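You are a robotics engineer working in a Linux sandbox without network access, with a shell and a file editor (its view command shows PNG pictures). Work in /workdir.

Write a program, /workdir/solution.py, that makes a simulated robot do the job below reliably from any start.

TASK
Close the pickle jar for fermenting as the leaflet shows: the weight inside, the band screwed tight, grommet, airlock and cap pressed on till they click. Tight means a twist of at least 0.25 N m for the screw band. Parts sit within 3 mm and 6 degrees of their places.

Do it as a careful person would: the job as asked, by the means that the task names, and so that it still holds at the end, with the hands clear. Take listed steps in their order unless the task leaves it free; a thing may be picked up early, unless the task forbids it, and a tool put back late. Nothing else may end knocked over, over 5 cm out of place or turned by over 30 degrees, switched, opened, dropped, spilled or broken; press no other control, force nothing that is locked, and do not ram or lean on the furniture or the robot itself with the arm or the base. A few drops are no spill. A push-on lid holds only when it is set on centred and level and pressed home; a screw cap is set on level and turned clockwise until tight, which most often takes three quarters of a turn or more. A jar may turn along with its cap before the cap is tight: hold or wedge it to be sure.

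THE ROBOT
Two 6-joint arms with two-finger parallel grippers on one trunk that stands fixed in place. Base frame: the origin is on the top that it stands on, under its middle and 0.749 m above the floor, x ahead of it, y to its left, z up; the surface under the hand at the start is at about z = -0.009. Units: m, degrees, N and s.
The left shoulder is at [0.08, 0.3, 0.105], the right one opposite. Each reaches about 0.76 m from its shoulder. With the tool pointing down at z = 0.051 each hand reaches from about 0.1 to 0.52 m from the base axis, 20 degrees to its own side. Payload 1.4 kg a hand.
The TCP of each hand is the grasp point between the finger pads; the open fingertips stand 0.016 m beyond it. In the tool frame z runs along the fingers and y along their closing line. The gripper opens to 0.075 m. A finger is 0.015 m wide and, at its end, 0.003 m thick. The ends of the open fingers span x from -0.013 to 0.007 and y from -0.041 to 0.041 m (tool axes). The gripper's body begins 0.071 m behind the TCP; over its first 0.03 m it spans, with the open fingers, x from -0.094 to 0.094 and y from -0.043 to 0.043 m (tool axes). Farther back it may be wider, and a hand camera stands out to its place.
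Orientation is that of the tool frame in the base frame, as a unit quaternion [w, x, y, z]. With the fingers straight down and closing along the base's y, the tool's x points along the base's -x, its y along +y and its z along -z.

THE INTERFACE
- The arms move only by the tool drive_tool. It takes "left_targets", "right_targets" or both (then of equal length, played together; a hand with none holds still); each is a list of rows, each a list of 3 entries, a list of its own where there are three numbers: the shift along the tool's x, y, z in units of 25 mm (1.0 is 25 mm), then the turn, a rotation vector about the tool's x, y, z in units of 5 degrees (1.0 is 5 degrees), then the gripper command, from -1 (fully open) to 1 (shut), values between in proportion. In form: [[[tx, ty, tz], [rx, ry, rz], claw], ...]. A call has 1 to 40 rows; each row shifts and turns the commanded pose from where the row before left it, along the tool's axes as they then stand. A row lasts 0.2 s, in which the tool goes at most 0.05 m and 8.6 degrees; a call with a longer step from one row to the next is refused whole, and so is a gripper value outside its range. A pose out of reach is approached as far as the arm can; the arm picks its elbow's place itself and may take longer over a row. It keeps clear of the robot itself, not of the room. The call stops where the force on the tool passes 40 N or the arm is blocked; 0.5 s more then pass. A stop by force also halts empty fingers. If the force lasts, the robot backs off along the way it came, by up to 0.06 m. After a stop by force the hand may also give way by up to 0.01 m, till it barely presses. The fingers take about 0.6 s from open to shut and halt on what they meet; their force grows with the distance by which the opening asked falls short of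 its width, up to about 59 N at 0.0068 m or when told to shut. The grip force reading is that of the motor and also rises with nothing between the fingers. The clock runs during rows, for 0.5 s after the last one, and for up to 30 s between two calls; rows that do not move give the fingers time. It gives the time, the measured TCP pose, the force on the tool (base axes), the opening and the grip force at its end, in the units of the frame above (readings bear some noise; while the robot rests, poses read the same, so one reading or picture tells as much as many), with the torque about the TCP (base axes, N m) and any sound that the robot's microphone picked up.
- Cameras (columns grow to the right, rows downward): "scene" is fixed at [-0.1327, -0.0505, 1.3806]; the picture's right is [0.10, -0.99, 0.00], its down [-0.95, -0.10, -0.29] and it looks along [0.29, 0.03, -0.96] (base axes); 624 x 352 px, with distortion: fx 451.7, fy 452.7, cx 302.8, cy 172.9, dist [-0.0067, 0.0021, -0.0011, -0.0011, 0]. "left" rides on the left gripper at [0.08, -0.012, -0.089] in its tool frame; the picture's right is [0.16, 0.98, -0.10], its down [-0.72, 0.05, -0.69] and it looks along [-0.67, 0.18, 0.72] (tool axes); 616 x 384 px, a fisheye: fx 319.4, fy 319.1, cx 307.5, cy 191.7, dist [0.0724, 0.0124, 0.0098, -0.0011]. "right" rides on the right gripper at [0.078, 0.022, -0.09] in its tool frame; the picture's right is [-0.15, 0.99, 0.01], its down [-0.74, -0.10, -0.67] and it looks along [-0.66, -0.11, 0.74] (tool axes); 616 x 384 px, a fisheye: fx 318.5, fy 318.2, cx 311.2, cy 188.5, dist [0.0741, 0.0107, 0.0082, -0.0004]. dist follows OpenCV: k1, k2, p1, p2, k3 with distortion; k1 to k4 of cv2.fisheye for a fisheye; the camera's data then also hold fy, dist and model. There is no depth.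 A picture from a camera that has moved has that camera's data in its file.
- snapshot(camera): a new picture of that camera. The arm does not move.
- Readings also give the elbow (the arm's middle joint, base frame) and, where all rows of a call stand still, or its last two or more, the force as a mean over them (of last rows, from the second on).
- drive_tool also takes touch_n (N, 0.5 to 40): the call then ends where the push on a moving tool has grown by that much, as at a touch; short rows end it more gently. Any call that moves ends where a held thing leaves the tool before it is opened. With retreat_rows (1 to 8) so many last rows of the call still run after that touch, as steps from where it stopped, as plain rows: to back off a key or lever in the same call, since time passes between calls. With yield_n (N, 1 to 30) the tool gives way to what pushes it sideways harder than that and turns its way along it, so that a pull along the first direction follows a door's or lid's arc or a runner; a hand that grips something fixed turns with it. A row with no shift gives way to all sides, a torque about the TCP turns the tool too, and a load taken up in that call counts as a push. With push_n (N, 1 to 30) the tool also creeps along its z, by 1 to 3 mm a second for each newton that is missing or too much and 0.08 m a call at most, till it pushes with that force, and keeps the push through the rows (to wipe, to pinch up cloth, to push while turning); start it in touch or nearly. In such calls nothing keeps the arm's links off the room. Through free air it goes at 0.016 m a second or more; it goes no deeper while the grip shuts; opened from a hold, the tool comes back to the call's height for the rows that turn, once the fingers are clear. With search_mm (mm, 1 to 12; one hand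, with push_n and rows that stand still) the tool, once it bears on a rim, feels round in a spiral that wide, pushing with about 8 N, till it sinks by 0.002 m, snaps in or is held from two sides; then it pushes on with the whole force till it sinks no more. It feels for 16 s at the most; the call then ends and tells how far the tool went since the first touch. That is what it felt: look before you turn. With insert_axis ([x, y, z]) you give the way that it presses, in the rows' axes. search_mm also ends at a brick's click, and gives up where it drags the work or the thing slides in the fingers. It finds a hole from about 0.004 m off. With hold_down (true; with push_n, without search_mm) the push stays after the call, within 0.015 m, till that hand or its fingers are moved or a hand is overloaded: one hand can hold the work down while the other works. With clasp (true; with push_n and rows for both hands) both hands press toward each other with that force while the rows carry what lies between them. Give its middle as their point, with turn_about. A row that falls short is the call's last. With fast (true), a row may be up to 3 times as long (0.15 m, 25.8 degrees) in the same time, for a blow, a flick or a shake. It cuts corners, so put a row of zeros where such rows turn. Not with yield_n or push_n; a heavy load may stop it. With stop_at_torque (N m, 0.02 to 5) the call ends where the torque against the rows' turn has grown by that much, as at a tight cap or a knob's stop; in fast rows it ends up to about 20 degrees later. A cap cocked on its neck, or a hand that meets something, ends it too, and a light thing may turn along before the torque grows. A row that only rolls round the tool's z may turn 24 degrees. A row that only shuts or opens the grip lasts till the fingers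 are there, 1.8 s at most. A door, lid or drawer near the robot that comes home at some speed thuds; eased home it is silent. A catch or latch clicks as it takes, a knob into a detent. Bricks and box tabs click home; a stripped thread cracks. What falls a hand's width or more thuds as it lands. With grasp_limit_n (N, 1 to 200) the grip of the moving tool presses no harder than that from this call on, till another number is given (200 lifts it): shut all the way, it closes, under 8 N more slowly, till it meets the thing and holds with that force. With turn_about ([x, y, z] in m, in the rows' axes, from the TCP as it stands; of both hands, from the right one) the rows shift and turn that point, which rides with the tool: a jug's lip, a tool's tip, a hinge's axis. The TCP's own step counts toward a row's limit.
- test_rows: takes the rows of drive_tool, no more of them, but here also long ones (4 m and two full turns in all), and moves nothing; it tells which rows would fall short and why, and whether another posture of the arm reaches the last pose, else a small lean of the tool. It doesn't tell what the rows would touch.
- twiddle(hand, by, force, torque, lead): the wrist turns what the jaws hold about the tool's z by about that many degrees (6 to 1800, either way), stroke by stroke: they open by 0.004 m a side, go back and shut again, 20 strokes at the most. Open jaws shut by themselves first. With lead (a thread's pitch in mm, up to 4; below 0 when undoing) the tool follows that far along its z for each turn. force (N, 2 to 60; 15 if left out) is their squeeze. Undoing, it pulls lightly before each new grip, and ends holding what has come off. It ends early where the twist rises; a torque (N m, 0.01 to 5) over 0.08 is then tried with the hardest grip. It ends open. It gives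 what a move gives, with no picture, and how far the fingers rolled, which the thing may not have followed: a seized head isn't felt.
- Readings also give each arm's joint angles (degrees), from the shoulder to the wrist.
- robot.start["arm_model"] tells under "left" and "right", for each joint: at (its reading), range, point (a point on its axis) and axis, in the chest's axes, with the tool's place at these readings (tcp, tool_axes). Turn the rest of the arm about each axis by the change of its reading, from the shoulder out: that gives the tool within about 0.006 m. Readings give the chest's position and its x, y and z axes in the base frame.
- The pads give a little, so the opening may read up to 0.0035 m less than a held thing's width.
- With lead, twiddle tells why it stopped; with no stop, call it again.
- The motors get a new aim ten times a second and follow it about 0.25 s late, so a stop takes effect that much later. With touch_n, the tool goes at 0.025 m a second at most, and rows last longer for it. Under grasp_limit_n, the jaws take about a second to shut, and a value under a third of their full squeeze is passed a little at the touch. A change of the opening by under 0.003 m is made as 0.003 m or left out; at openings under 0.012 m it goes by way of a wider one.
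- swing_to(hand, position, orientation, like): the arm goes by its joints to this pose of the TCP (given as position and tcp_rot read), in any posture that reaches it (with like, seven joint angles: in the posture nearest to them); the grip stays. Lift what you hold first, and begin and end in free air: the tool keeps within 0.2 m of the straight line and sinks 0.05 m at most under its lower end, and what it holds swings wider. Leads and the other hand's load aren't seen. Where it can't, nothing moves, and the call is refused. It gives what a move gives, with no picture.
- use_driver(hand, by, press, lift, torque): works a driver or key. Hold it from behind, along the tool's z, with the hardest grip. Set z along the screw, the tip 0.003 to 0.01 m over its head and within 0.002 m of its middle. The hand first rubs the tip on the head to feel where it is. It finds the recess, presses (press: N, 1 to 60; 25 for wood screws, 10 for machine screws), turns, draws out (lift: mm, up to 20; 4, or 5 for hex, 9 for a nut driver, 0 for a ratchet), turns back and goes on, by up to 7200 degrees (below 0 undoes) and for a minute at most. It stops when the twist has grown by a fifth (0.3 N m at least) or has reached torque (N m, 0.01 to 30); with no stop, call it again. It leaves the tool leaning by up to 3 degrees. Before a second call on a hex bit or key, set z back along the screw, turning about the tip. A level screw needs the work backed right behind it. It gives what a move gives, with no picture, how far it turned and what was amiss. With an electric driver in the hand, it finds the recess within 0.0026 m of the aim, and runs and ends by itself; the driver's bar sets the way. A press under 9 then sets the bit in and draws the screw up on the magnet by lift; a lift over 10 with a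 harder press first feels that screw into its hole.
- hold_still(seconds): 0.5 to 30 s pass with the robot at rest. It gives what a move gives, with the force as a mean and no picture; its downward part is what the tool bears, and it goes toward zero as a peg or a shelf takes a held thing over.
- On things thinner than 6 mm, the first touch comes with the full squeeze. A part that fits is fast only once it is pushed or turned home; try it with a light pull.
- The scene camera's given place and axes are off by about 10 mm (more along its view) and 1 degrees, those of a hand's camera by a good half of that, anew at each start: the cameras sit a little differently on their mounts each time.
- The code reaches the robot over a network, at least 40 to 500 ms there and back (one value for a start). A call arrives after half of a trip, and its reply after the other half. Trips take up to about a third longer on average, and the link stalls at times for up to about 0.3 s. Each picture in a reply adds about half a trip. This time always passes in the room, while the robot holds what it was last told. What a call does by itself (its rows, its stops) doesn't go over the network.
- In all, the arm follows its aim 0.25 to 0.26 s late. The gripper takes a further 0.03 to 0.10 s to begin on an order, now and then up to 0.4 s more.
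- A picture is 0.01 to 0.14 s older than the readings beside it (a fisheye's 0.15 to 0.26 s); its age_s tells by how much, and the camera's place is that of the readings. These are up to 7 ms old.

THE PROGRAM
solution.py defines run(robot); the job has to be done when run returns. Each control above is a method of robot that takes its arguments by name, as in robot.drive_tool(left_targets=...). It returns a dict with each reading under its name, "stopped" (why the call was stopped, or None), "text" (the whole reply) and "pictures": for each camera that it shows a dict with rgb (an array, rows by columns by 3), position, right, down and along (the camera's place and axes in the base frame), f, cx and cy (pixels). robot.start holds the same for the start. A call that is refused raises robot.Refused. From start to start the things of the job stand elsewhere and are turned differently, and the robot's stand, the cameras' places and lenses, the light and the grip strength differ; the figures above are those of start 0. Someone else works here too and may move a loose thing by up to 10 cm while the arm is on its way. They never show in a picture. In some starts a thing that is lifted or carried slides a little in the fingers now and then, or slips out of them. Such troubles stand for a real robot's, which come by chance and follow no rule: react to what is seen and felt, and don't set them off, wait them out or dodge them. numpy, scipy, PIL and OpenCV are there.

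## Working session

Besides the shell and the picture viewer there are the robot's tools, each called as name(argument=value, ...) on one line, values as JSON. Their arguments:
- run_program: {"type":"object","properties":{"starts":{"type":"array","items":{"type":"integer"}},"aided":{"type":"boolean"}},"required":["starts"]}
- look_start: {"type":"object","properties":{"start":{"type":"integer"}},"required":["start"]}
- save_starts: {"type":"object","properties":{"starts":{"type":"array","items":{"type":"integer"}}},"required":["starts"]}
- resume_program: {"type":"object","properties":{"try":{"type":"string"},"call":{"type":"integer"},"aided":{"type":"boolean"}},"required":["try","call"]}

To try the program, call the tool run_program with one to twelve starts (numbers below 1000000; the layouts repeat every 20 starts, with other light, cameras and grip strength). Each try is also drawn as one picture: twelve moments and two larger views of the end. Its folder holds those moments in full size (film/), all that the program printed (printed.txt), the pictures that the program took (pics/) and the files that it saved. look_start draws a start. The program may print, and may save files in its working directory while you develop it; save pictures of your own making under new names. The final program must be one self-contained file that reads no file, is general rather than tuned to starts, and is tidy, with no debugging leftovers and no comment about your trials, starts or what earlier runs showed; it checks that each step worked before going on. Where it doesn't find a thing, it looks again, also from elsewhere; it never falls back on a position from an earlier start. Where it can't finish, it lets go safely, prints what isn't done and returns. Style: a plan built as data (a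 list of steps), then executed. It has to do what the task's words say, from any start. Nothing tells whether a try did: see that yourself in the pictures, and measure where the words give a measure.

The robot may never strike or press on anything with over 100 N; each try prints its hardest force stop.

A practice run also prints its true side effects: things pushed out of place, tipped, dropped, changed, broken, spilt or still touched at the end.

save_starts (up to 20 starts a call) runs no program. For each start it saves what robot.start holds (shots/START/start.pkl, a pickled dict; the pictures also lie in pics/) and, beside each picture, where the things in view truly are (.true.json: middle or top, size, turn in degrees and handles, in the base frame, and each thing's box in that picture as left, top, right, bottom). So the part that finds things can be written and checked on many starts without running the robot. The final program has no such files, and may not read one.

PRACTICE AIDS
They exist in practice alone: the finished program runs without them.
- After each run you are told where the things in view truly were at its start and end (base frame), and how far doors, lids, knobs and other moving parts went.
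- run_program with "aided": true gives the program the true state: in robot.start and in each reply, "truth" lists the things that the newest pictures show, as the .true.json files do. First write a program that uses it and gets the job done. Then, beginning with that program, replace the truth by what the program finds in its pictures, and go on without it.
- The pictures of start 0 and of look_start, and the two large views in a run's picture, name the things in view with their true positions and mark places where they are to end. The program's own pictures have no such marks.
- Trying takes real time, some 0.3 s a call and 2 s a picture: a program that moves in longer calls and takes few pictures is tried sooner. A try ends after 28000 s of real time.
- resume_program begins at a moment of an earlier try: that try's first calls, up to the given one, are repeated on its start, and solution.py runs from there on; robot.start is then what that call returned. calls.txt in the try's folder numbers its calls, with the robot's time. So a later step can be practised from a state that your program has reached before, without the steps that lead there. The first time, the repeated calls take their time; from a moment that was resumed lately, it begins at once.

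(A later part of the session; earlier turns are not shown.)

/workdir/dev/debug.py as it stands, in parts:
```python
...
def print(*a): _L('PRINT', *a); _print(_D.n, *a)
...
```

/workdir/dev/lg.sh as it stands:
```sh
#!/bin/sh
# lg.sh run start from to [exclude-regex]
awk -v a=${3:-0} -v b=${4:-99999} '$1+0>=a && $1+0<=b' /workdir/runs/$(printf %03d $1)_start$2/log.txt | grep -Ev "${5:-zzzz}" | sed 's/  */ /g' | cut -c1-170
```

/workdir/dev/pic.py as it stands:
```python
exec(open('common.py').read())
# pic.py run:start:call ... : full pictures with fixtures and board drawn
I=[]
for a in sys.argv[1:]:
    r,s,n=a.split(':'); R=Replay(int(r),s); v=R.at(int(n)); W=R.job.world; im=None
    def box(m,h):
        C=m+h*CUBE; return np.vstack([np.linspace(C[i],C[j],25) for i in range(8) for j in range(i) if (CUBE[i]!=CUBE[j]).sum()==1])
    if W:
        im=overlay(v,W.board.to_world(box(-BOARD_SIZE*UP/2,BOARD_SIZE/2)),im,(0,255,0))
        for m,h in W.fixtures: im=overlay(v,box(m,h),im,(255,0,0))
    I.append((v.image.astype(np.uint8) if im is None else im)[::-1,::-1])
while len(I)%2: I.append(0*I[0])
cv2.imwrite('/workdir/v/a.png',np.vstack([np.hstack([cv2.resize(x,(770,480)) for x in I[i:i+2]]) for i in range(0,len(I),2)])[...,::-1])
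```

```bash
cd /workdir && grep -H "force on the tool passed" runs/0{2,3}*/log.txt | sed -E 's/drive_tool.*row ([0-9]+) \((\w+) hand.*limit at ([0-9]+) N.*/row \1 \2 \3 N/' | cut -c1-100; echo; grep -h "PRINT Setback" runs/0{24,27,28,30,31}_*/log.txt | sed -E 's/.*Setback: //' | sort | uniq -c | sort -rn | head -50
```

```text
runs/020_start43/log.txt: 705    ! row 3 right 41 N
runs/028_start139/log.txt: 172    ! row 1 left 40 N
runs/030_start209/log.txt: 111    ! row 2 right 40 N
runs/031_start224/log.txt: 183   ! row 3 right 84 N

      8 there is no good grip on the airlock.
      6 the jar is nowhere to be seen.
      6 the fingers did not close on the grommet.
      5 there is no way to stand the vented lid up.
      5 there is no way to stand the sealing ring up.
      4 there is no way to stand the airlock cap up.
      4 the vented lid slipped out of the fingers.
      4 the airlock has tipped in the fingers.
      3 there is no way to grip the airlock float.
      3 the grommet did not click.
      2 there is no way to stand the glass weight up.
      2 there is no way to grip the vented lid.
      2 there is no room to turn the band.
      2 there is no good grip on the airlock float.
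      2 the vented lid is not where it was.
      2 the jar is not where it was.
      2 the hand does not come to rest where it should.
      2 the fingers did not come down beside the airlock float.
      2 the airlock is nowhere to be seen.
      2 the airlock did not click.
      2 the airlock cap slipped out of the fingers.
      1 there is no way to stand the screw band up.
      1 there is no way to grip the airlock cap.
      1 the sealing ring slipped out of the fingers.
      1 the sealing ring does not sit in its place.
      1 the screw band slipped out of the fingers.
      1 the jar slipped out of the fingers.
      1 the hand met something on its way.
      1 the grommet slipped out of the fingers.
      1 the grommet has tipped in the fingers.
      1 the glass weight slipped out of the fingers.
      1 the glass weight is not where it was.
      1 the glass weight does not sit in its place.
      1 the fingers did not close on the airlock float.
      1 the fingers did not close on the airlock cap.
      1 the arm was stopped on its way.
      1 the airlock slipped out of the fingers.
      1 the airlock float has tipped in the fingers.
      1 the airlock cap has tipped in the fingers.
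```

```bash
cd /workdir && for d in runs/0{24,27,28,30,31}_*; do awk '/PRESENTED vented lid/{f=1;next} f&&/ w[0-9]/{match($0,/ w[0-9.]+/); printf "%s", substr($0,RSTART,RLENGTH); exit}' $d/log.txt; done; echo; cd dev; ./lg.sh 31 224 148 166 'blend|lower \(|head pan' | cut -c1-180; python - <<'EOF'
import pickle
R=pickle.load(open('/workdir/runs/031_start224/rec.pkl','rb'))
for n in (181,183,184):
    name,kw,r=R[n]; print(n,name,{k:([[[round(x,3) for x in a],[round(x,3) for x in b],c] for a,b,c in v] if 'targets' in k else v) for k,v in kw.items()})
    print({k:v for k,v in r.items() if k.startswith('right') or k in('time_s','heard')})
    for t in r.get('truth',[]):
        if t['name'] in('pickle jar','vented lid','sealing ring','glass weight'): print('   ',t['name'],t['centre'],t['tilt'],t['yaw'])
EOF
python pic.py 31:224:171 31:224:182 31:224:190
```

```text
 w51.8 w52.8 w53.1 w51.7 w53.0 w52.1 w52.8 w52.9 w51.8 w52.9 w52.4 w52.6 w52.9 w52.2 w52.4 w51.6 w52.1 w52.5 w51.7 w53.0 w52.9 w53.0 w51.9 w52.8 w51.9 w52.3 w51.9 w51.7 w51.8 w52.6 w52.0 w52.8 w52.2 w52.3 w52.1 w52.8 w52.8 w53.0 w52.5 w52.0 w53.0 w53.1 w52.1 w52.5 w52.8 w52.8 w52.8 w52.8 w51.9 w51.7 w52.0
 148 r n3 (343 -89 36) e(-1.2 -0.9 0.1) F(-3 -3 -0) Mz0.01 w75.0 T(348 -89 13) t0
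 149 r n3 (343 -87 33) e(-1.9 -0.6 -0.4) F(-1 -2 1) Mz0.01 w75.0 T(348 -89 13) t0
 150 r n3 (343 -87 32) e(-1.8 -0.4 0.6) F(-0 -1 1) Mz0.01 w75.0 T(348 -89 13) t0
 151 r n3 (343 -87 30) e(-1.9 -0.6 0.2) F(-1 -1 1) Mz0.03 w75.0 T(348 -89 13) t0
 152 r n3 (343 -88 28) e(-2.1 -1.1 -0.3) F(1 1 1) Mz-0.02 w75.0 T(348 -89 13) t0
 153 r n3 (343 -87 26) e(-2.4 -1.0 0.3) F(-1 -1 1) Mz0.03 w75.0 T(348 -89 13) t0
 154 r n3 (344 -87 24) e(-1.8 -0.5 0.6) F(-1 -1 1) Mz0.01 w75.0 T(348 -89 13) t0
 155 r n3 (344 -87 23) e(-1.7 -0.3 1.4) F(-0 -0 6) Mz0.04 w75.0 T(348 -89 13) t0
 155 LOWERED -0.9 
 155 weigh 4.9 -> (345.3 -85.7 4.9)
 156 r n4 (344 -87 25) e(-1.6 -0.1 -2.1) F(0 -1 -2) Mz0.00 w75.0 T(348 -89 13) t0
 157 r n3 (345 -86 27) e(-1.0 0.6 -2.7) F(-0 -0 -2) Mz0.00 w75.0 T(348 -89 13) t0
 158 r n3 (345 -87 28) e(-0.3 0.1 -2.2) F(1 0 -2) Mz-0.02 w75.0 T(348 -89 13) t0
 159 r n2 (344 -87 29) e(-0.8 0.4 -1.2) F(0 0 -1) Mz0.00 w53.5 T(348 -89 13) t0
 160 r n2 (344 -87 30) e(-1.0 0.2 -1.0) F(2 2 -0) Mz0.01 w53.0 T(348 -89 13) t0
 161 r n6 (344 -88 43) e(-1.5 -0.6 -2.8) F(0 0 -2) Mz-0.01 w53.0 T(347 -90 27) t0
 162 r n4 (345 -88 61) e(-0.1 -0.4 -1.3) F(-0 1 -2) Mz0.00 w53.0 T(348 -90 44) t0
 163 sight check_hold ['r'] r27 s0.52 d(-0.5 0.0 1.3) ax(-0.0 0.0) sd(0.9 0.6 1.4)
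 163 hold vented lid (0.2 0.3 1.0) ax(-9.9 -0.2)
 164 r n19 (240 22 182) e(0.6 0.7 -0.0) F(-2 -4 -3) Mz0.03 w51.9 me(0.6 0.9 31.0) t0.6 T(2 -3 32) t1
 165 sight check_hold ['r'] r27 s0.56 d(0.2 0.2 1.1) ax(-0.1 -0.9) sd(0.7 0.9 1.4)
 165 hold vented lid (-0.1 0.2 0.2) ax(-9.6 -0.2)
 165 sight sight_seat ['r'] r27 s0.61 d(0.2 2.8 -0.7) ax(-0.0 0.0) sd(0.6 0.8 1.6)
 165 SEAT vented lid own mid(0.5 -1.9 32.5) t0.9 T(2 -2 32) t1
 166 r n4 (238 23 170) e(-0.6 -1.3 -0.2) F(2 3 2) Mz0.07 w51.9 me(-0.6 -1.3 19.8) t0.2 T(1 -2 20) t0
181 drive_tool {'right_targets': [[[0.008, 0.002, 0.08], [-0.001, -0.007, 0.0], 1.0], [[0.0, 0.0, 0.0], [0.0, 0.0, 0.0], 1.0], [[0.0, 0.0, 0.0], [0.0, 0.0, 0.0], 1.0]]}
{'time_s': 340.7, 'right_position': [0.2427, 0.0256, 0.1536], 'right_tcp_rot': [0.088, -0.521, 0.848, 0.044], 'right_force': [3.0, 3.7, 6.5], 'right_mean force': [2.85, 3.56, 7.18], 'right_moment': [-0.04, 0.14, 0.01], 'right_gripper_width': 0.0519, 'right_gripper_force': 22.2, 'right_joint angles': [61.2, 22.8, 0.0, 69.7, 76.3, 90.6, -2.0], 'right_elbow': [0.1191, -0.193, 0.3481], "right joints allow a turn about the tool's z of": [120.0, -120.0]}
    pickle jar [0.242, 0.022, 0.07] 0 -122.0
    glass weight [0.244, 0.021, 0.118] 0 -91.0
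    sealing ring [0.243, 0.021, 0.131] 0 57.0
    vented lid [0.243, 0.021, 0.134] 0 -54.0
183 drive_tool {'right_targets': [[[-0.001, 0.005, -0.093], [0.001, 0.009, -0.0], 1.0], [[0.0, 0.0, 0.0], [0.0, 0.0, 0.0], 1.0], [[0.0, 0.0, 0.0], [0.0, 0.0, 0.0], 1.0]]}
{'time_s': 342.8, 'right_position': [0.2395, 0.0218, 0.1566], 'right_tcp_rot': [0.081, -0.524, 0.847, 0.045], 'right_force': [-0.2, -1.6, 3.7], 'right_mean force': [1.55, -3.26, 8.75], 'right_moment': [0.01, 0.11, -0.01], 'right_gripper_width': 0.0528, 'right_gripper_force': 20.1, 'right_joint angles': [61.2, 22.4, 0.0, 69.4, 77.5, 90.1, -2.3], 'right_elbow': [0.118, -0.194, 0.349], "right joints allow a turn about the tool's z of": [120.0, -120.0]}
    pickle jar [0.242, 0.021, 0.07] 0 -123.0
    glass weight [0.243, 0.019, 0.118] 0 -90.0
    sealing ring [0.242, 0.022, 0.131] 0 62.0
    vented lid [0.241, 0.022, 0.138] 4 -43.0
184 drive_tool {'right_targets': [[[-0.182, -0.047, 0.071], [0.094, -0.079, 0.033], 1.0], [[0.0, 0.0, 0.0], [0.0, 0.0, 0.0], 1.0], [[0.0, 0.0, 0.0], [0.0, 0.0, 0.0], 1.0]]}
{'time_s': 344.0, 'right_position': [0.2412, 0.0233, 0.1542], 'right_tcp_rot': [0.078, -0.523, 0.848, 0.039], 'right_force': [-3.0, -5.7, -2.3], 'right_mean force': [-3.13, -6.14, -1.9], 'right_moment': [0.07, -0.01, 0.03], 'right_gripper_width': 0.0528, 'right_gripper_force': 20.0, 'right_joint angles': [61.2, 23.6, 0.0, 68.4, 78.1, 90.6, -2.1], 'right_elbow': [0.1199, -0.1899, 0.3468], "right joints allow a turn about the tool's z of": [120.0, -120.0]}
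    pickle jar [0.242, 0.021, 0.07] 0 -123.0
    glass weight [0.243, 0.019, 0.118] 0 -90.0
    sealing ring [0.243, 0.022, 0.131] 0 62.0
    vented lid [0.243, 0.023, 0.136] 3 -43.0
```

View /workdir/v/a.png

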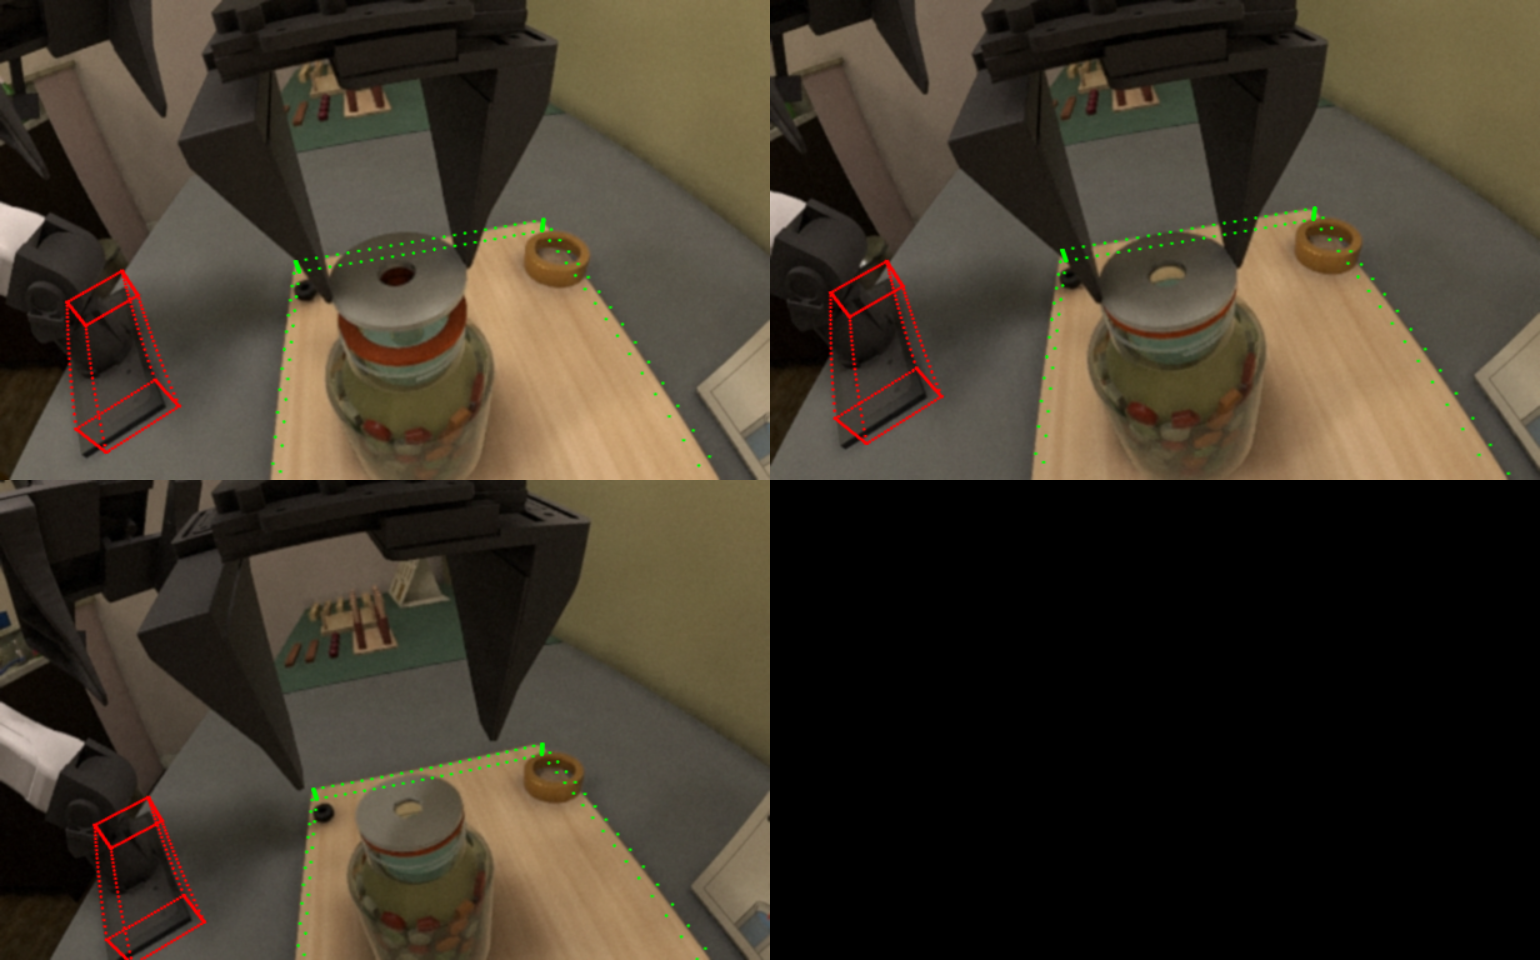

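```bash
cd /workdir/dev && cat > t33.py <<'EOF'
import pickle,glob,numpy as np,re
A={}
for d in sorted(glob.glob('/workdir/runs/0[23][0-9]_start*')):
    if int(d.split('/')[-1][:3])<24: continue
    try: R=pickle.load(open(d+'/rec.pkl','rb'))
    except Exception: continue
    for i in range(2,len(R)-2):
        if R[i-1][1].get('grasp_limit_n')==8 and R[i][1].get('grasp_limit_n') and all(isinstance(R[j][2],dict) for j in (i,i+1,i+2)):
            h='left' if 'left_targets' in R[i][1] else 'right'; r=[R[j][2] for j in (i,i+1,i+2)]
            if any(h+'_mean force' not in x for x in r) or r[1][h+'_position'][2]-r[0][h+'_position'][2]<.004: continue
            w=r[1][h+'_gripper_width']; k='jar' if R[i][1]['grasp_limit_n']==200 and .045<w<.057 else 'light'
            A.setdefault(k,[]).append((r[1][h+'_mean force'][2],r[2][h+'_mean force'][2],d[-12:],i,r[0][h+'_position'][2]))
for k,v in A.items():
    F=np.array([x[:2] for x in v]); print(k,len(v),np.percentile(F,[0,2,10,50,90,98,100],axis=0).T.round(1))
print(sorted(A['light'])[:8])
EOF
python t33.py; cd ..; echo sweeps; grep -h -A0 -E "^ *[0-9]+ +[lr] n(1[5-9]|[2-5][0-9]) .* y-?[0-9]+/.*" runs/0{24,28,31}_*/log.txt | grep " me(" | awk '{print $3}' | sort | uniq -c | sort -k2 | tr '\n' ' '; echo; for p in "sealing ring on" "lid on"; do echo "taps $p"; for d in runs/0{24,27,28,30,31}_*; do awk -v p="=== lay the $p" 'index($0,p){f=1;next} /===/{f=0} f&&/PRESENTED/{g=1} f&&g&&/LOWERED/{n++} f&&g&&/let_go/{printf "%d ",n; exit}' $d/log.txt; done; echo; done
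```

```text
light 547 [[-10.7  -2.9  -2.6  -2.1  -1.5  -0.7  -0.1]
 [-11.3  -2.8  -2.5  -2.1  -1.6  -0.8   0.2]]
jar 47 [[-10.4 -10.4 -10.2  -9.7  -9.2  -8.8  -6.2]
 [-11.2 -11.1 -10.5  -9.8  -9.4  -9.1  -8.1]]
[(-10.66, -11.16, '031_start218', 249, 0.1576), (-10.53, -10.33, '/024_start82', 418, 0.1364), (-10.38, -11.28, '031_start216', 268, 0.146), (-3.15, -2.37, '030_start204', 587, 0.021), (-3.11, -2.95, '027_start117', 711, 0.1648), (-3.1, -3.09, '027_start117', 880, 0.1667), (-2.98, -2.28, '027_start114', 1059, 0.0453), (-2.97, -2.2, '028_start139', 213, 0.0355)]
sweeps
      2 n15       3 n16       2 n17       5 n19       3 n20       5 n21       7 n22       2 n23       4 n24      10 n26       5 n28       7 n29       2 n31       7 n32       1 n34      12 n36     174 n37 
taps sealing ring on
1 1 1 1 1 1 1 1 1 1 1 1 1 1 1 1 1 1 1 1 1 1 1 1 1 1 1 1 1 1 1 1 1 1 1 1 1 1 1 1 2 9 1 1 1 1 1 1 1 1 1 
taps lid on
1 1 1 1 1 1 1 1 1 1 1 1 1 1 1 1 1 1 1 1 1 1 1 1 1 1 1 1 1 1 1 1 1 1 1 1 1 1 1 1 1 1 1 1 1 1 1 1 1 1 1 
```

```bash
cd /workdir/dev && grep "===" ../runs/031_start213/log.txt; ./lg.sh 31 213 135 232 '^ *[0-9]+ +[lr] n[0-9]|sight |blend|lower \(|twist|head pan' | cut -c1-150 | head -70
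```

```text
   0 === look over the table t=0.0
  27 === stand the jar where both hands reach it t=64.5
  58 === lay the weight into the jar t=146.8
 109 === lay the sealing ring on the rim t=241.0
 307 === lay the lid on the ring t=537.5
 385 === screw the band tight t=678.6
 604 === press the grommet into the lid t=1064.5
 766 === press the airlock into the grommet t=1291.6
 807 === put the float into the airlock t=1371.3
 856 === press the cap on the airlock t=1450.3
 136 hold sealing ring (-0.8 23.8 0.4) ax(-28.9 -1.6)
 136 SEAT sealing ring own mid(-0.6 0.9 12.8) t0.2 T(2 -1 10) t1
 136 PRESENTED sealing ring l p30 me(-0.3 0.8 12.6) T(2 -1 10) t1
 145 LOWERED 2.1 T(3 -2 4) t7
 157 LOWERED 3.1 T(4 -4 5) t7 JT1
 165 LOWERED 3.0 T(3 -2 4) t6
 175 LOWERED 2.8 T(3 -3 4) t7
 186 LOWERED 1.6 T(3 0 4) t6
 197 LOWERED 2.0 T(2 0 3) t5
 204 LOWERED 2.6 T(4 0 4) t6
 213 LOWERED 3.1 T(2 0 3) t5
 224 LOWERED 1.2 T(3 -2 3) t8
 225 hold sealing ring (-0.5 22.9 -1.2) ax(-22.3 -5.8)
 225 let_go
 229 inspect
 230 watch left True q(-60 63 -44 9 -2 -2) d0.19
 231 like 0.92
 231 watch right False q(-45 114 -78 -1 -0 -0) d0.33
 231 INSPECT sealing ring False me(-0.5 1.4 1.4) t11.4 T(4 -2 3) t10
 231 PRINT Setback: the sealing ring does not sit in its place.
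 231 recover
 231 inspect
 232 watch left True q(-60 63 -44 9 -2 -2) d0.19
```

```bash
cd /workdir && wc -l src/*.py && cat src/s8_job.py
```

```text
   163 src/s1_geom.py
   384 src/s2_vision.py
   201 src/s3_calib.py
   291 src/s4_world.py
   238 src/s5_arm.py
   195 src/s6_cell.py
   318 src/s7_hands.py
   385 src/s8_job.py
  2175 total


# ---------------------------------------------------------------- the skills of the job

THREAD_LEAD = 3.8 * MM / (2 * np.pi)
TIGHT = 0.33  # newton metres: the twist that is asked for, and a margin for the wrist's friction
PRESS = 30  # newtons


class Job(Handler):
    """The steps of closing the jar. Each one ends by checking its result, and raises a Setback if that is wrong."""

    def station_cost(self, spot):
        """How awkward the rest of the job is if the jar stands at a spot."""
        poses = self.world.poses
        jar, poses[JAR] = poses[JAR], upright(spot)
        grips = [self.fetch_cost(step.part, spot + step.clearance * UP)
                 for step in PLAN if step.part in poses and step.part is not JAR]
        poses[JAR] = jar
        return sum(grips) + 40 * self.spot_costs(JAR, spot, self.arms)

    def station_jar(self, _=None, leeway=1.6):
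        """Sees to it that the jar stands level and clear of other things, where both arms can work on it."""
        if JAR not in self.world.poses:
            self.find(JAR)
        jar = self.world.poses[JAR]
        spots = self.free_spots(JAR, self.arms, 8)
        here, *there = (self.station_cost(spot) for spot in [jar.place] + spots)
        if AIRLOCK not in self.world.fitted and (here > min(there) + leeway or angle_between(jar.axis, UP) > TIPPED):
            spot = spots[np.argmin(there)]
            arm = self.fetch(JAR, spot + 0.03 * UP)
            self.set_down(arm, spot)
            if not self.examine(arm, JAR):
                raise Setback('the jar does not stand level')
        self.place_jar(self.world.poses[JAR].at(JAR.shape.middle))

    def hemmed_in(self, step):
        """Tells whether a step's part lies on the table where it cannot be gripped."""
        poses = self.world.poses
        loose = step.part in poses and not self.world.on_jar(poses[step.part].place)
        return loose and self.fetch_cost(step.part, poses[JAR].at(step.clearance)) >= HOPELESS

    def place_jar(self, point):
        self.world.poses[JAR] = self.world.standing(point)

    def sight_seat(self, arm, reach):
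        """Where a hand's own camera shows the jar's top to be, as measured from the held part, and how sure that is."""
        shape, view = self.world.seat_shape(), self.look(arm)
        self.check_hold(arm, view)
        view = view.without(arm.held.to_world(arm.load.shape.hull))
        seat = sight(view, shape, [self.world.poses[JAR]], reach, 0.3 * DEG, shape.height)
        if seat.support < self.world.seat_proof():
            del self.world.poses[JAR]
            raise Setback('the jar is not where it was')
        return [(seat.at(shape.height), seat.doubt[:3, :3] + depth_doubt(view, arm.load.shape, arm.held.place))]

    def sight_gap(self, arm):
        """The same from the other hand's camera, which sees how far the part is from the first one."""
        part, shape, jar = arm.load, self.world.seat_shape(), self.world.poses[JAR]
        view, hand, held = self.look(self.other(arm)), hand_bodies(arm.tool, arm.width), arm.held
        seat = sight(view.without(*hand, held.to_world(part.shape.hull)), shape, [jar], 8 * MM, 0.3 * DEG, shape.height)
        view.eye = view.eye + jar.at(shape.height) - seat.at(shape.height)
        slides = along(spread(7, 1.5) * MM, unit(held.place - arm.model.camera_on(arm.tool).place))
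        guesses = [held] + [held.shifted(slide) for slide in slides]
        seen = sight(view.without(*hand), part.shape, guesses, 3 * MM, 2 * part.grip.play, 0.0)
        if seat.support < self.world.seat_proof() or seen.support < 0.8 * part.proof:
            return []
        return [(jar.at(shape.height) + held.place - seen.place, (seat.doubt + seen.doubt)[:3, :3])]

    def over_seat(self, arm, height):
        return self.holding_at(arm, upright(self.world.poses[JAR].at(arm.load.seat + height)))

    def present(self, step):
        """Fetches a step's part and holds it level and centred just over its seat. Returns the arm."""
        part, world = step.part, self.world
        if JAR not in world.poses or self.hemmed_in(step):
            self.station_jar(leeway=8)
        arm = self.fetch(part, world.poses[JAR].at(step.clearance))
        self.travel(arm, arm.model.joints(arm.within_reach(self.over_seat(arm, step.entry + 0.025))))
        self.place_jar(blend(self.sight_seat(arm, 0.015)))
        top = world.poses[JAR].at(world.seat_shape().height)
        sightings = [(top, scatter(UP, 1.5 * MM, 3 * MM))]
        arm.move(self.over_seat(arm, step.entry + 0.014))
        watched = self.watch(self.other(arm), world.poses[JAR].at(part.seat + step.entry), beside=arm)
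        for _ in range(3):
            arm.settle(self.over_seat(arm, step.entry + 8 * MM), MM)
            sightings += self.sight_seat(arm, 7 * MM) + (self.sight_gap(arm) if watched else [])
            self.place_jar(blend(sightings))
            if norm((arm.held.place - world.poses[JAR].place) * FLAT) < 1.5 * MM:
                break
        arm.hold = arm.held.shifted((top - blend(sightings)) * UP).seen_from(arm.tool)
        return arm

    def views_of_top(self, part):
        """Yields a view of a part's seat from each hand, with the jar's pose as that view shows it."""
        jar, height = self.world.poses[JAR], part.seat + part.shape.height
        whole = self.world.seat_shape(*[part] * (part is not FLOAT))
        for arm in sorted(self.arms, key=lambda each: norm(each.tool.place - jar.at(height))):
            if self.watch(arm, jar.at(height)):
                view = self.look(arm)
                yield view, sight(view, whole, [jar], 0.014, 0.3 * DEG, height)

    def inspect(self, part):
        """Tells by both hands' cameras whether a part sits in its place on the jar, and notes where it is."""
        world, jar = self.world, self.world.poses[JAR]
        layer, below = stack([part]), world.seat_shape()
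        layer, below = (Turned(layer.sections + below.sections, shape.rims, shape.walls) for shape in (layer, below))
        middle, gaps, tilts = part.seat + part.shape.middle, [], []
        for view, whole in self.views_of_top(part):
            guesses = [whole.turned(swing(UP, axis), whole.at(middle)) for axis in inclined((0, 7, 14), 45)]
            seen = sight(view, layer, guesses, 5 * MM, 3 * DEG, middle)
            seat = fit([view], below, upright(seen.at(middle) - middle * UP), 2 * MM, 0.4 * DEG, pivot=middle)
            if seen.support > 0.7 * part.proof and part.likeness([view], seen.shifted(part.seat * seen.axis)) > 0.1:
                gaps.append((seen.at(middle) - seat.at(middle), (seen.doubt + seat.doubt)[:3, :3]))
                tilts.append((np.cross(UP, seen.axis), seen.doubt[3:, 3:]))
        if not gaps:
            return False
        seated = upright(jar.at(part.seat))
        world.poses[part] = seated.turned(turn(blend(tilts)), jar.at(middle)).shifted(blend(gaps))
        return norm(blend(gaps)) < 3 * MM and norm(blend(tilts)) < (10 if part is WEIGHT else 4) * DEG

    def glimpse(self, part):
        """Tells whether a part shows through the mouth of what it was dropped into, without standing out of it."""
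        shares = [[part.likeness([view], jar.shifted((part.seat + rise) * UP)) for rise in (0, 0.02)]
                  for view, jar in self.views_of_top(part)]
        inside, above = np.max(shares + [[0, 0]], 0)
        return inside > 0.04 and above < 0.35

    def accept(self, part):
        self.world.poses.pop(part, None)
        self.world.fitted.append(part)

    def check_level(self, arm):
        """Makes sure that what the held part bears on has not tipped it in the fingers."""
        self.check_hold(arm, self.look(arm), proof=0.38)
        if angle_between(arm.held.axis, UP) > 12 * DEG:
            raise Setback(f'the {arm.load.name} has tipped in the fingers')

    def seek(self, arm, step, doubtful=False):
        """Lowers the held part into its seat; where it bears on the rim, tries the next likeliest place.

        If doubtful, only a rim that was felt counts, and not its expected height. Returns the pose that was aimed for.
        """
        centred, rim = self.over_seat(arm, step.release), step.entry - step.release
        offsets, snaps = grid(spread(6, 0.3), spread(3, 0.3), [0]) * MM, self.link.snaps
        odds = np.exp(-norm(offsets / [1.5 * MM, 0.7 * MM, 1]))
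        offsets, heights, tried = offsets @ about(UP, -arm.bearing_to(centred.place)), [], []

        def tap(offset):
            target, clear = centred.shifted(offset), max([rim, *heights]) + 3 * MM
            if heights:
                arm.move(arm.tool.shifted((clear - arm.height_over(target)) * UP))
            arm.settle(target.shifted(clear * UP), 0.5 * MM)
            heights.append(arm.lower(target, 5, MM))
            tried.append((arm.tool.place - centred.place) * FLAT)

        for _ in range(8 if doubtful else 14):
            tap(offsets[odds.argmax()])
            odds *= 1 - 0.95 * np.exp(-(norm(offsets - tried[-1]) / (1.1 * MM)) ** 4)
            sunk = max([-np.inf if doubtful else rim, *heights]) - 2.5 * MM
            if self.link.snaps == snaps and heights[-1] >= sunk > min(heights):
                tap(tried[np.argmin(heights)])
            if self.link.snaps > snaps or heights[-1] < sunk:
                if self.link.snaps == snaps:
                    self.check_level(arm)
                return centred.shifted(tried[-1])
        if doubtful:
            return self.seek(arm, step)
        raise Setback(f'the {step.part.name} does not go in')

    def lay_in(self, step):
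        part, world = step.part, self.world
        if not (part in world.poses and world.on_jar(world.poses[part].place) and self.inspect(part)):
            arm = self.present(step)
            self.let_go(arm, self.seek(arm, step))
            if not self.inspect(part):
                raise Setback(f'the {part.name} does not sit in its place')
        self.accept(part)

    def drop_in(self, step):
        part, world = step.part, self.world
        if not (part in world.poses and world.on_jar(world.poses[part].place) and self.glimpse(part)):
            arm = self.present(step)
            self.let_go(arm, self.seek(arm, step))
            if not self.glimpse(part):
                raise Setback(f'the {part.name} has not dropped into its place')
        self.accept(part)

    def press_in(self, step):
        """Presses a part on till it clicks, and again while that has shaken one of the push fits loose."""
        if step.part not in self.world.fitted:
            self.snap_on(step)
        for _ in range(3):
            if self.link.snaps - self.link.pops < step.clicks:
                self.press_again(step.part)
        if self.link.snaps - self.link.pops < step.clicks:
            raise Setback('a push fit has come loose')

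    def snap_on(self, step):
        part, arm = step.part, self.present(step)
        snaps = self.link.snaps
        for doubtful in (False, True):
            target = self.seek(arm, step, doubtful)
            if self.link.snaps > snaps or angle_between(target.axis, -UP) > STEEP:
                break
            arm.set_fingers(0.0, FIRM_GRIP)
            if self.link.snaps == snaps:
                arm.lower(target, PRESS, 0.016)
            if self.link.snaps > snaps:
                break
            arm.ease_off(target)
            self.check_level(arm)
        self.let_go(arm, target, pushing=part is not GROMMET)
        if self.link.snaps == snaps and part is not AIRLOCK:
            self.push_home(arm, part, target)
        if self.link.snaps == snaps:
            raise Setback(f'the {part.name} did not click')
        self.accept(part)

    def push_home(self, arm, part, target):
        """Presses with the fingertips on the top of a part that was let go at a pose."""
        top = target.shifted(self.world.poses[part].at(part.shape.height) - target.to_world(FINGERTIP))
        arm.move(top.shifted(0.016 * UP))
        arm.set_fingers(0.45 * part.grip.width)
        arm.settle(top.shifted(8 * MM * UP), MM)
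        arm.lower(top, PRESS, 0.018)
        arm.move(arm.ease_off(top).shifted(0.025 * UP))

    def press_again(self, part):
        """Grips the topmost part where it sits, and presses it down with all that is under it."""
        world = self.world
        world.fitted.remove(part)
        world.poses[part] = upright(world.poses[JAR].at(part.seat))
        try:
            arm = self.grasp(part, world.poses[part].place)
            if arm:
                target = arm.tool
                arm.set_fingers(0.0, FIRM_GRIP)
                arm.lower(target, PRESS, 0.016)
                self.let_go(arm, target, pushing=part is not GROMMET)
        finally:
            self.accept(part)

    def screw_on(self, step):
        arm = self.present(step)
        grip = self.seek(arm, step)
        self.park(self.other(arm))
        self.twist(arm, grip, -20 * DEG, 6)
        tight, strokes = False, 0
        while not tight and strokes < 14:
            grip, sweep = self.regrip_band(arm, grip, -1)
            strokes += 1
            if self.twist(arm, grip, sweep + 10 * DEG, 22, stop_at_torque=TIGHT) or arm.moment[2] > 0.7 * TIGHT:
                self.twist(arm, arm.ease_off(self.as_turned(arm, grip)), -10 * DEG, 27)
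                tight = arm.moment[2] > TIGHT
        self.let_go(arm, self.as_turned(arm, grip))
        self.place_jar(self.world.poses[BAND].place)
        if tight and self.inspect(BAND):
            return self.accept(BAND)
        self.park(self.other(arm))
        self.travel(arm, arm.model.joints(arm.within_reach(grip.shifted(0.03 * UP))))
        for _ in range(min(strokes, 7) + 1):
            grip, sweep = self.regrip_band(arm, grip, 1)
            self.twist(arm, grip, sweep, 27 if tight else 8)
            tight = False
        self.let_go(arm, self.as_turned(arm, grip))
        raise Setback('the band did not screw down tight and level')

    def as_turned(self, arm, grip):
        """A grip on the band, turned about the band's axis as far as the hand has got."""
        angle = bearing(arm.tool.axes[:, 1]) - bearing(grip.axes[:, 1])
        return grip.turned(about(UP, angle), grip.to_world(PINCH))

    def regrip_band(self, arm, grip, sense):
        """Takes the band anew, for as long a turn as the arm can make in a sense. Returns that grip and turn."""
        if arm.load:
            arm.ease_off(self.as_turned(arm, grip))
            self.world.poses[BAND], arm.load = upright(arm.held.place), None
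        arm.set_fingers(FULL_OPENING)
        view, felt = self.look(arm), self.world.poses[BAND]
        seen = sight(view, BAND.shape, [felt], 6 * MM, 2 * DEG, BAND.grip.height)
        if seen.support < BAND.proof:
            raise Setback('the band is not where it was')
        centre = blend([(seen.at(BAND.grip.height), seen.doubt[:3, :3]), (felt.at(BAND.grip.height), np.eye(3) * 2e-6)])
        yaws = sense * spread(60, 5) * DEG
        pitch = min([angle_between(grip.axis, -UP), *self.pitch_costs(arm, BAND, centre)[0]])
        axes = hand_axes(arm.bearing_to(centre) + yaws, pitch)
        tools = Pose(centre - apply(axes, PINCH), axes)
        room = self.room(arm, arm.model.joints(tools), FULL_OPENING, [JAR, BAND])
        usable = (arm.slack(tools) > 4 * DEG) & (room > 5 * MM)
        stretch = max(np.split(np.arange(len(yaws)), np.flatnonzero(~usable)), key=len)[1:]
        if len(stretch) < 6:
            raise Setback('there is no room to turn the band')
        arm.settle(tools[stretch[0]], MM)
        arm.set_fingers(0.0, BAND.grip.force)
        del self.world.poses[BAND]
        arm.load, arm.hold = BAND, upright(centre - BAND.grip.height * UP).seen_from(tools[stretch[0]])
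        return tools[stretch[0]], yaws[stretch[-1]] - yaws[stretch[0]]

    def twist(self, arm, grip, angle, push, **options):
        """Turns the held band, pressing the jar down so that it cannot turn along. Tells whether that was stopped."""
        depth, centre = 0.0, grip.to_world(PINCH)
        while arm.force[2] < push and depth < 0.03:
            depth += np.clip((push + 2 - arm.force[2]) / 3000, 1.5 * MM, 6 * MM)
            arm.move(grip.shifted(-depth * UP), push=min(push, 2000 * depth))
        aims = [arm.command(grip.turned(about(UP, each), centre).shifted((THREAD_LEAD * each - depth) * UP), push)
                for each in stepped(0, angle, int(abs(angle) / (3 * DEG)) + 1)]
        return arm.drive(aims + aims[-1:] * 2, **options)

    def recover(self):
        """Draws both hands back from whatever they were doing, and notes where a lost part will have landed."""
        for arm in self.arms:
            part, arm.dropped = arm.dropped, None
            if part and self.world.on_jar(arm.held.place):
                self.world.poses[part] = upright(self.world.poses[JAR].at(part.seat + 4 * MM))
            with suppress(Setback):
                if not arm.load and arm.opening < arm.width - 2 * MM:
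                    arm.set_fingers(arm.width + 0.012)
                if self.world and self.room(arm, arm.joints[None]) < 0.01:
                    arm.move(arm.tool.shifted(0.035 * UP))

    def withdraw(self):
        """Sets down whatever is still held, if need be right where it is, and takes both hands clear."""
        for put_away, arm in product((self.set_down, self.set_down, self.leave), self.arms):
            try:
                if arm.load:
                    put_away(arm)
                self.park(arm)
            except Setback:
                self.recover()


# ---------------------------------------------------------------- the plan

@dataclass(frozen=True)
class Step:
    """entry and release are heights over the part's seat: where it clears what it goes into, and where it is let go.

    clicks is how many push fits have to be home at the end of the step.
    """
    words: str
    skill: object
    part: Part = None
    entry: float = 0.0
    release: float = 0.0
    clicks: int = 0

    @property
    def clearance(self):
        """How high over the jar's foot the hand must be able to hold the part's foot."""
        return self.part.seat + self.entry + 6 * MM


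ATTEMPTS = 8
PLAN = [
    Step('look over the table', Job.survey),
    Step('stand the jar where both hands reach it', Job.station_jar, JAR),
    Step('lay the weight into the jar', Job.lay_in, WEIGHT, entry=0.026),
    Step('lay the sealing ring on the rim', Job.lay_in, RING, entry=0.005, release=0.001),
    Step('lay the lid on the ring', Job.lay_in, LID, entry=0.006, release=0.001),
    Step('screw the band tight', Job.screw_on, BAND, entry=0.018, release=0.007),
    Step('press the grommet into the lid', Job.press_in, GROMMET, entry=0.006, clicks=1),
    Step('press the airlock into the grommet', Job.press_in, AIRLOCK, entry=0.013, clicks=2),
    Step('put the float into the airlock', Job.drop_in, FLOAT, entry=0.035, release=0.023),
    Step('press the cap on the airlock', Job.press_in, CAP, entry=0.009, clicks=3),
]


def carry_out(job, step):
    for _ in range(ATTEMPTS):
        try:
            step.skill(job, step)
            return True
        except (Setback, LookupError, ValueError) as setback:
            print(f'Setback: {setback}.')
            job.recover()
    return False


def run(robot):
    job, steps = Job(robot), list(PLAN)
    while steps and carry_out(job, steps[0]):
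        steps.pop(0)
    job.withdraw()
    print('Not done: ' + '; '.join(step.words for step in steps) if steps else 'The jar is closed.')
```

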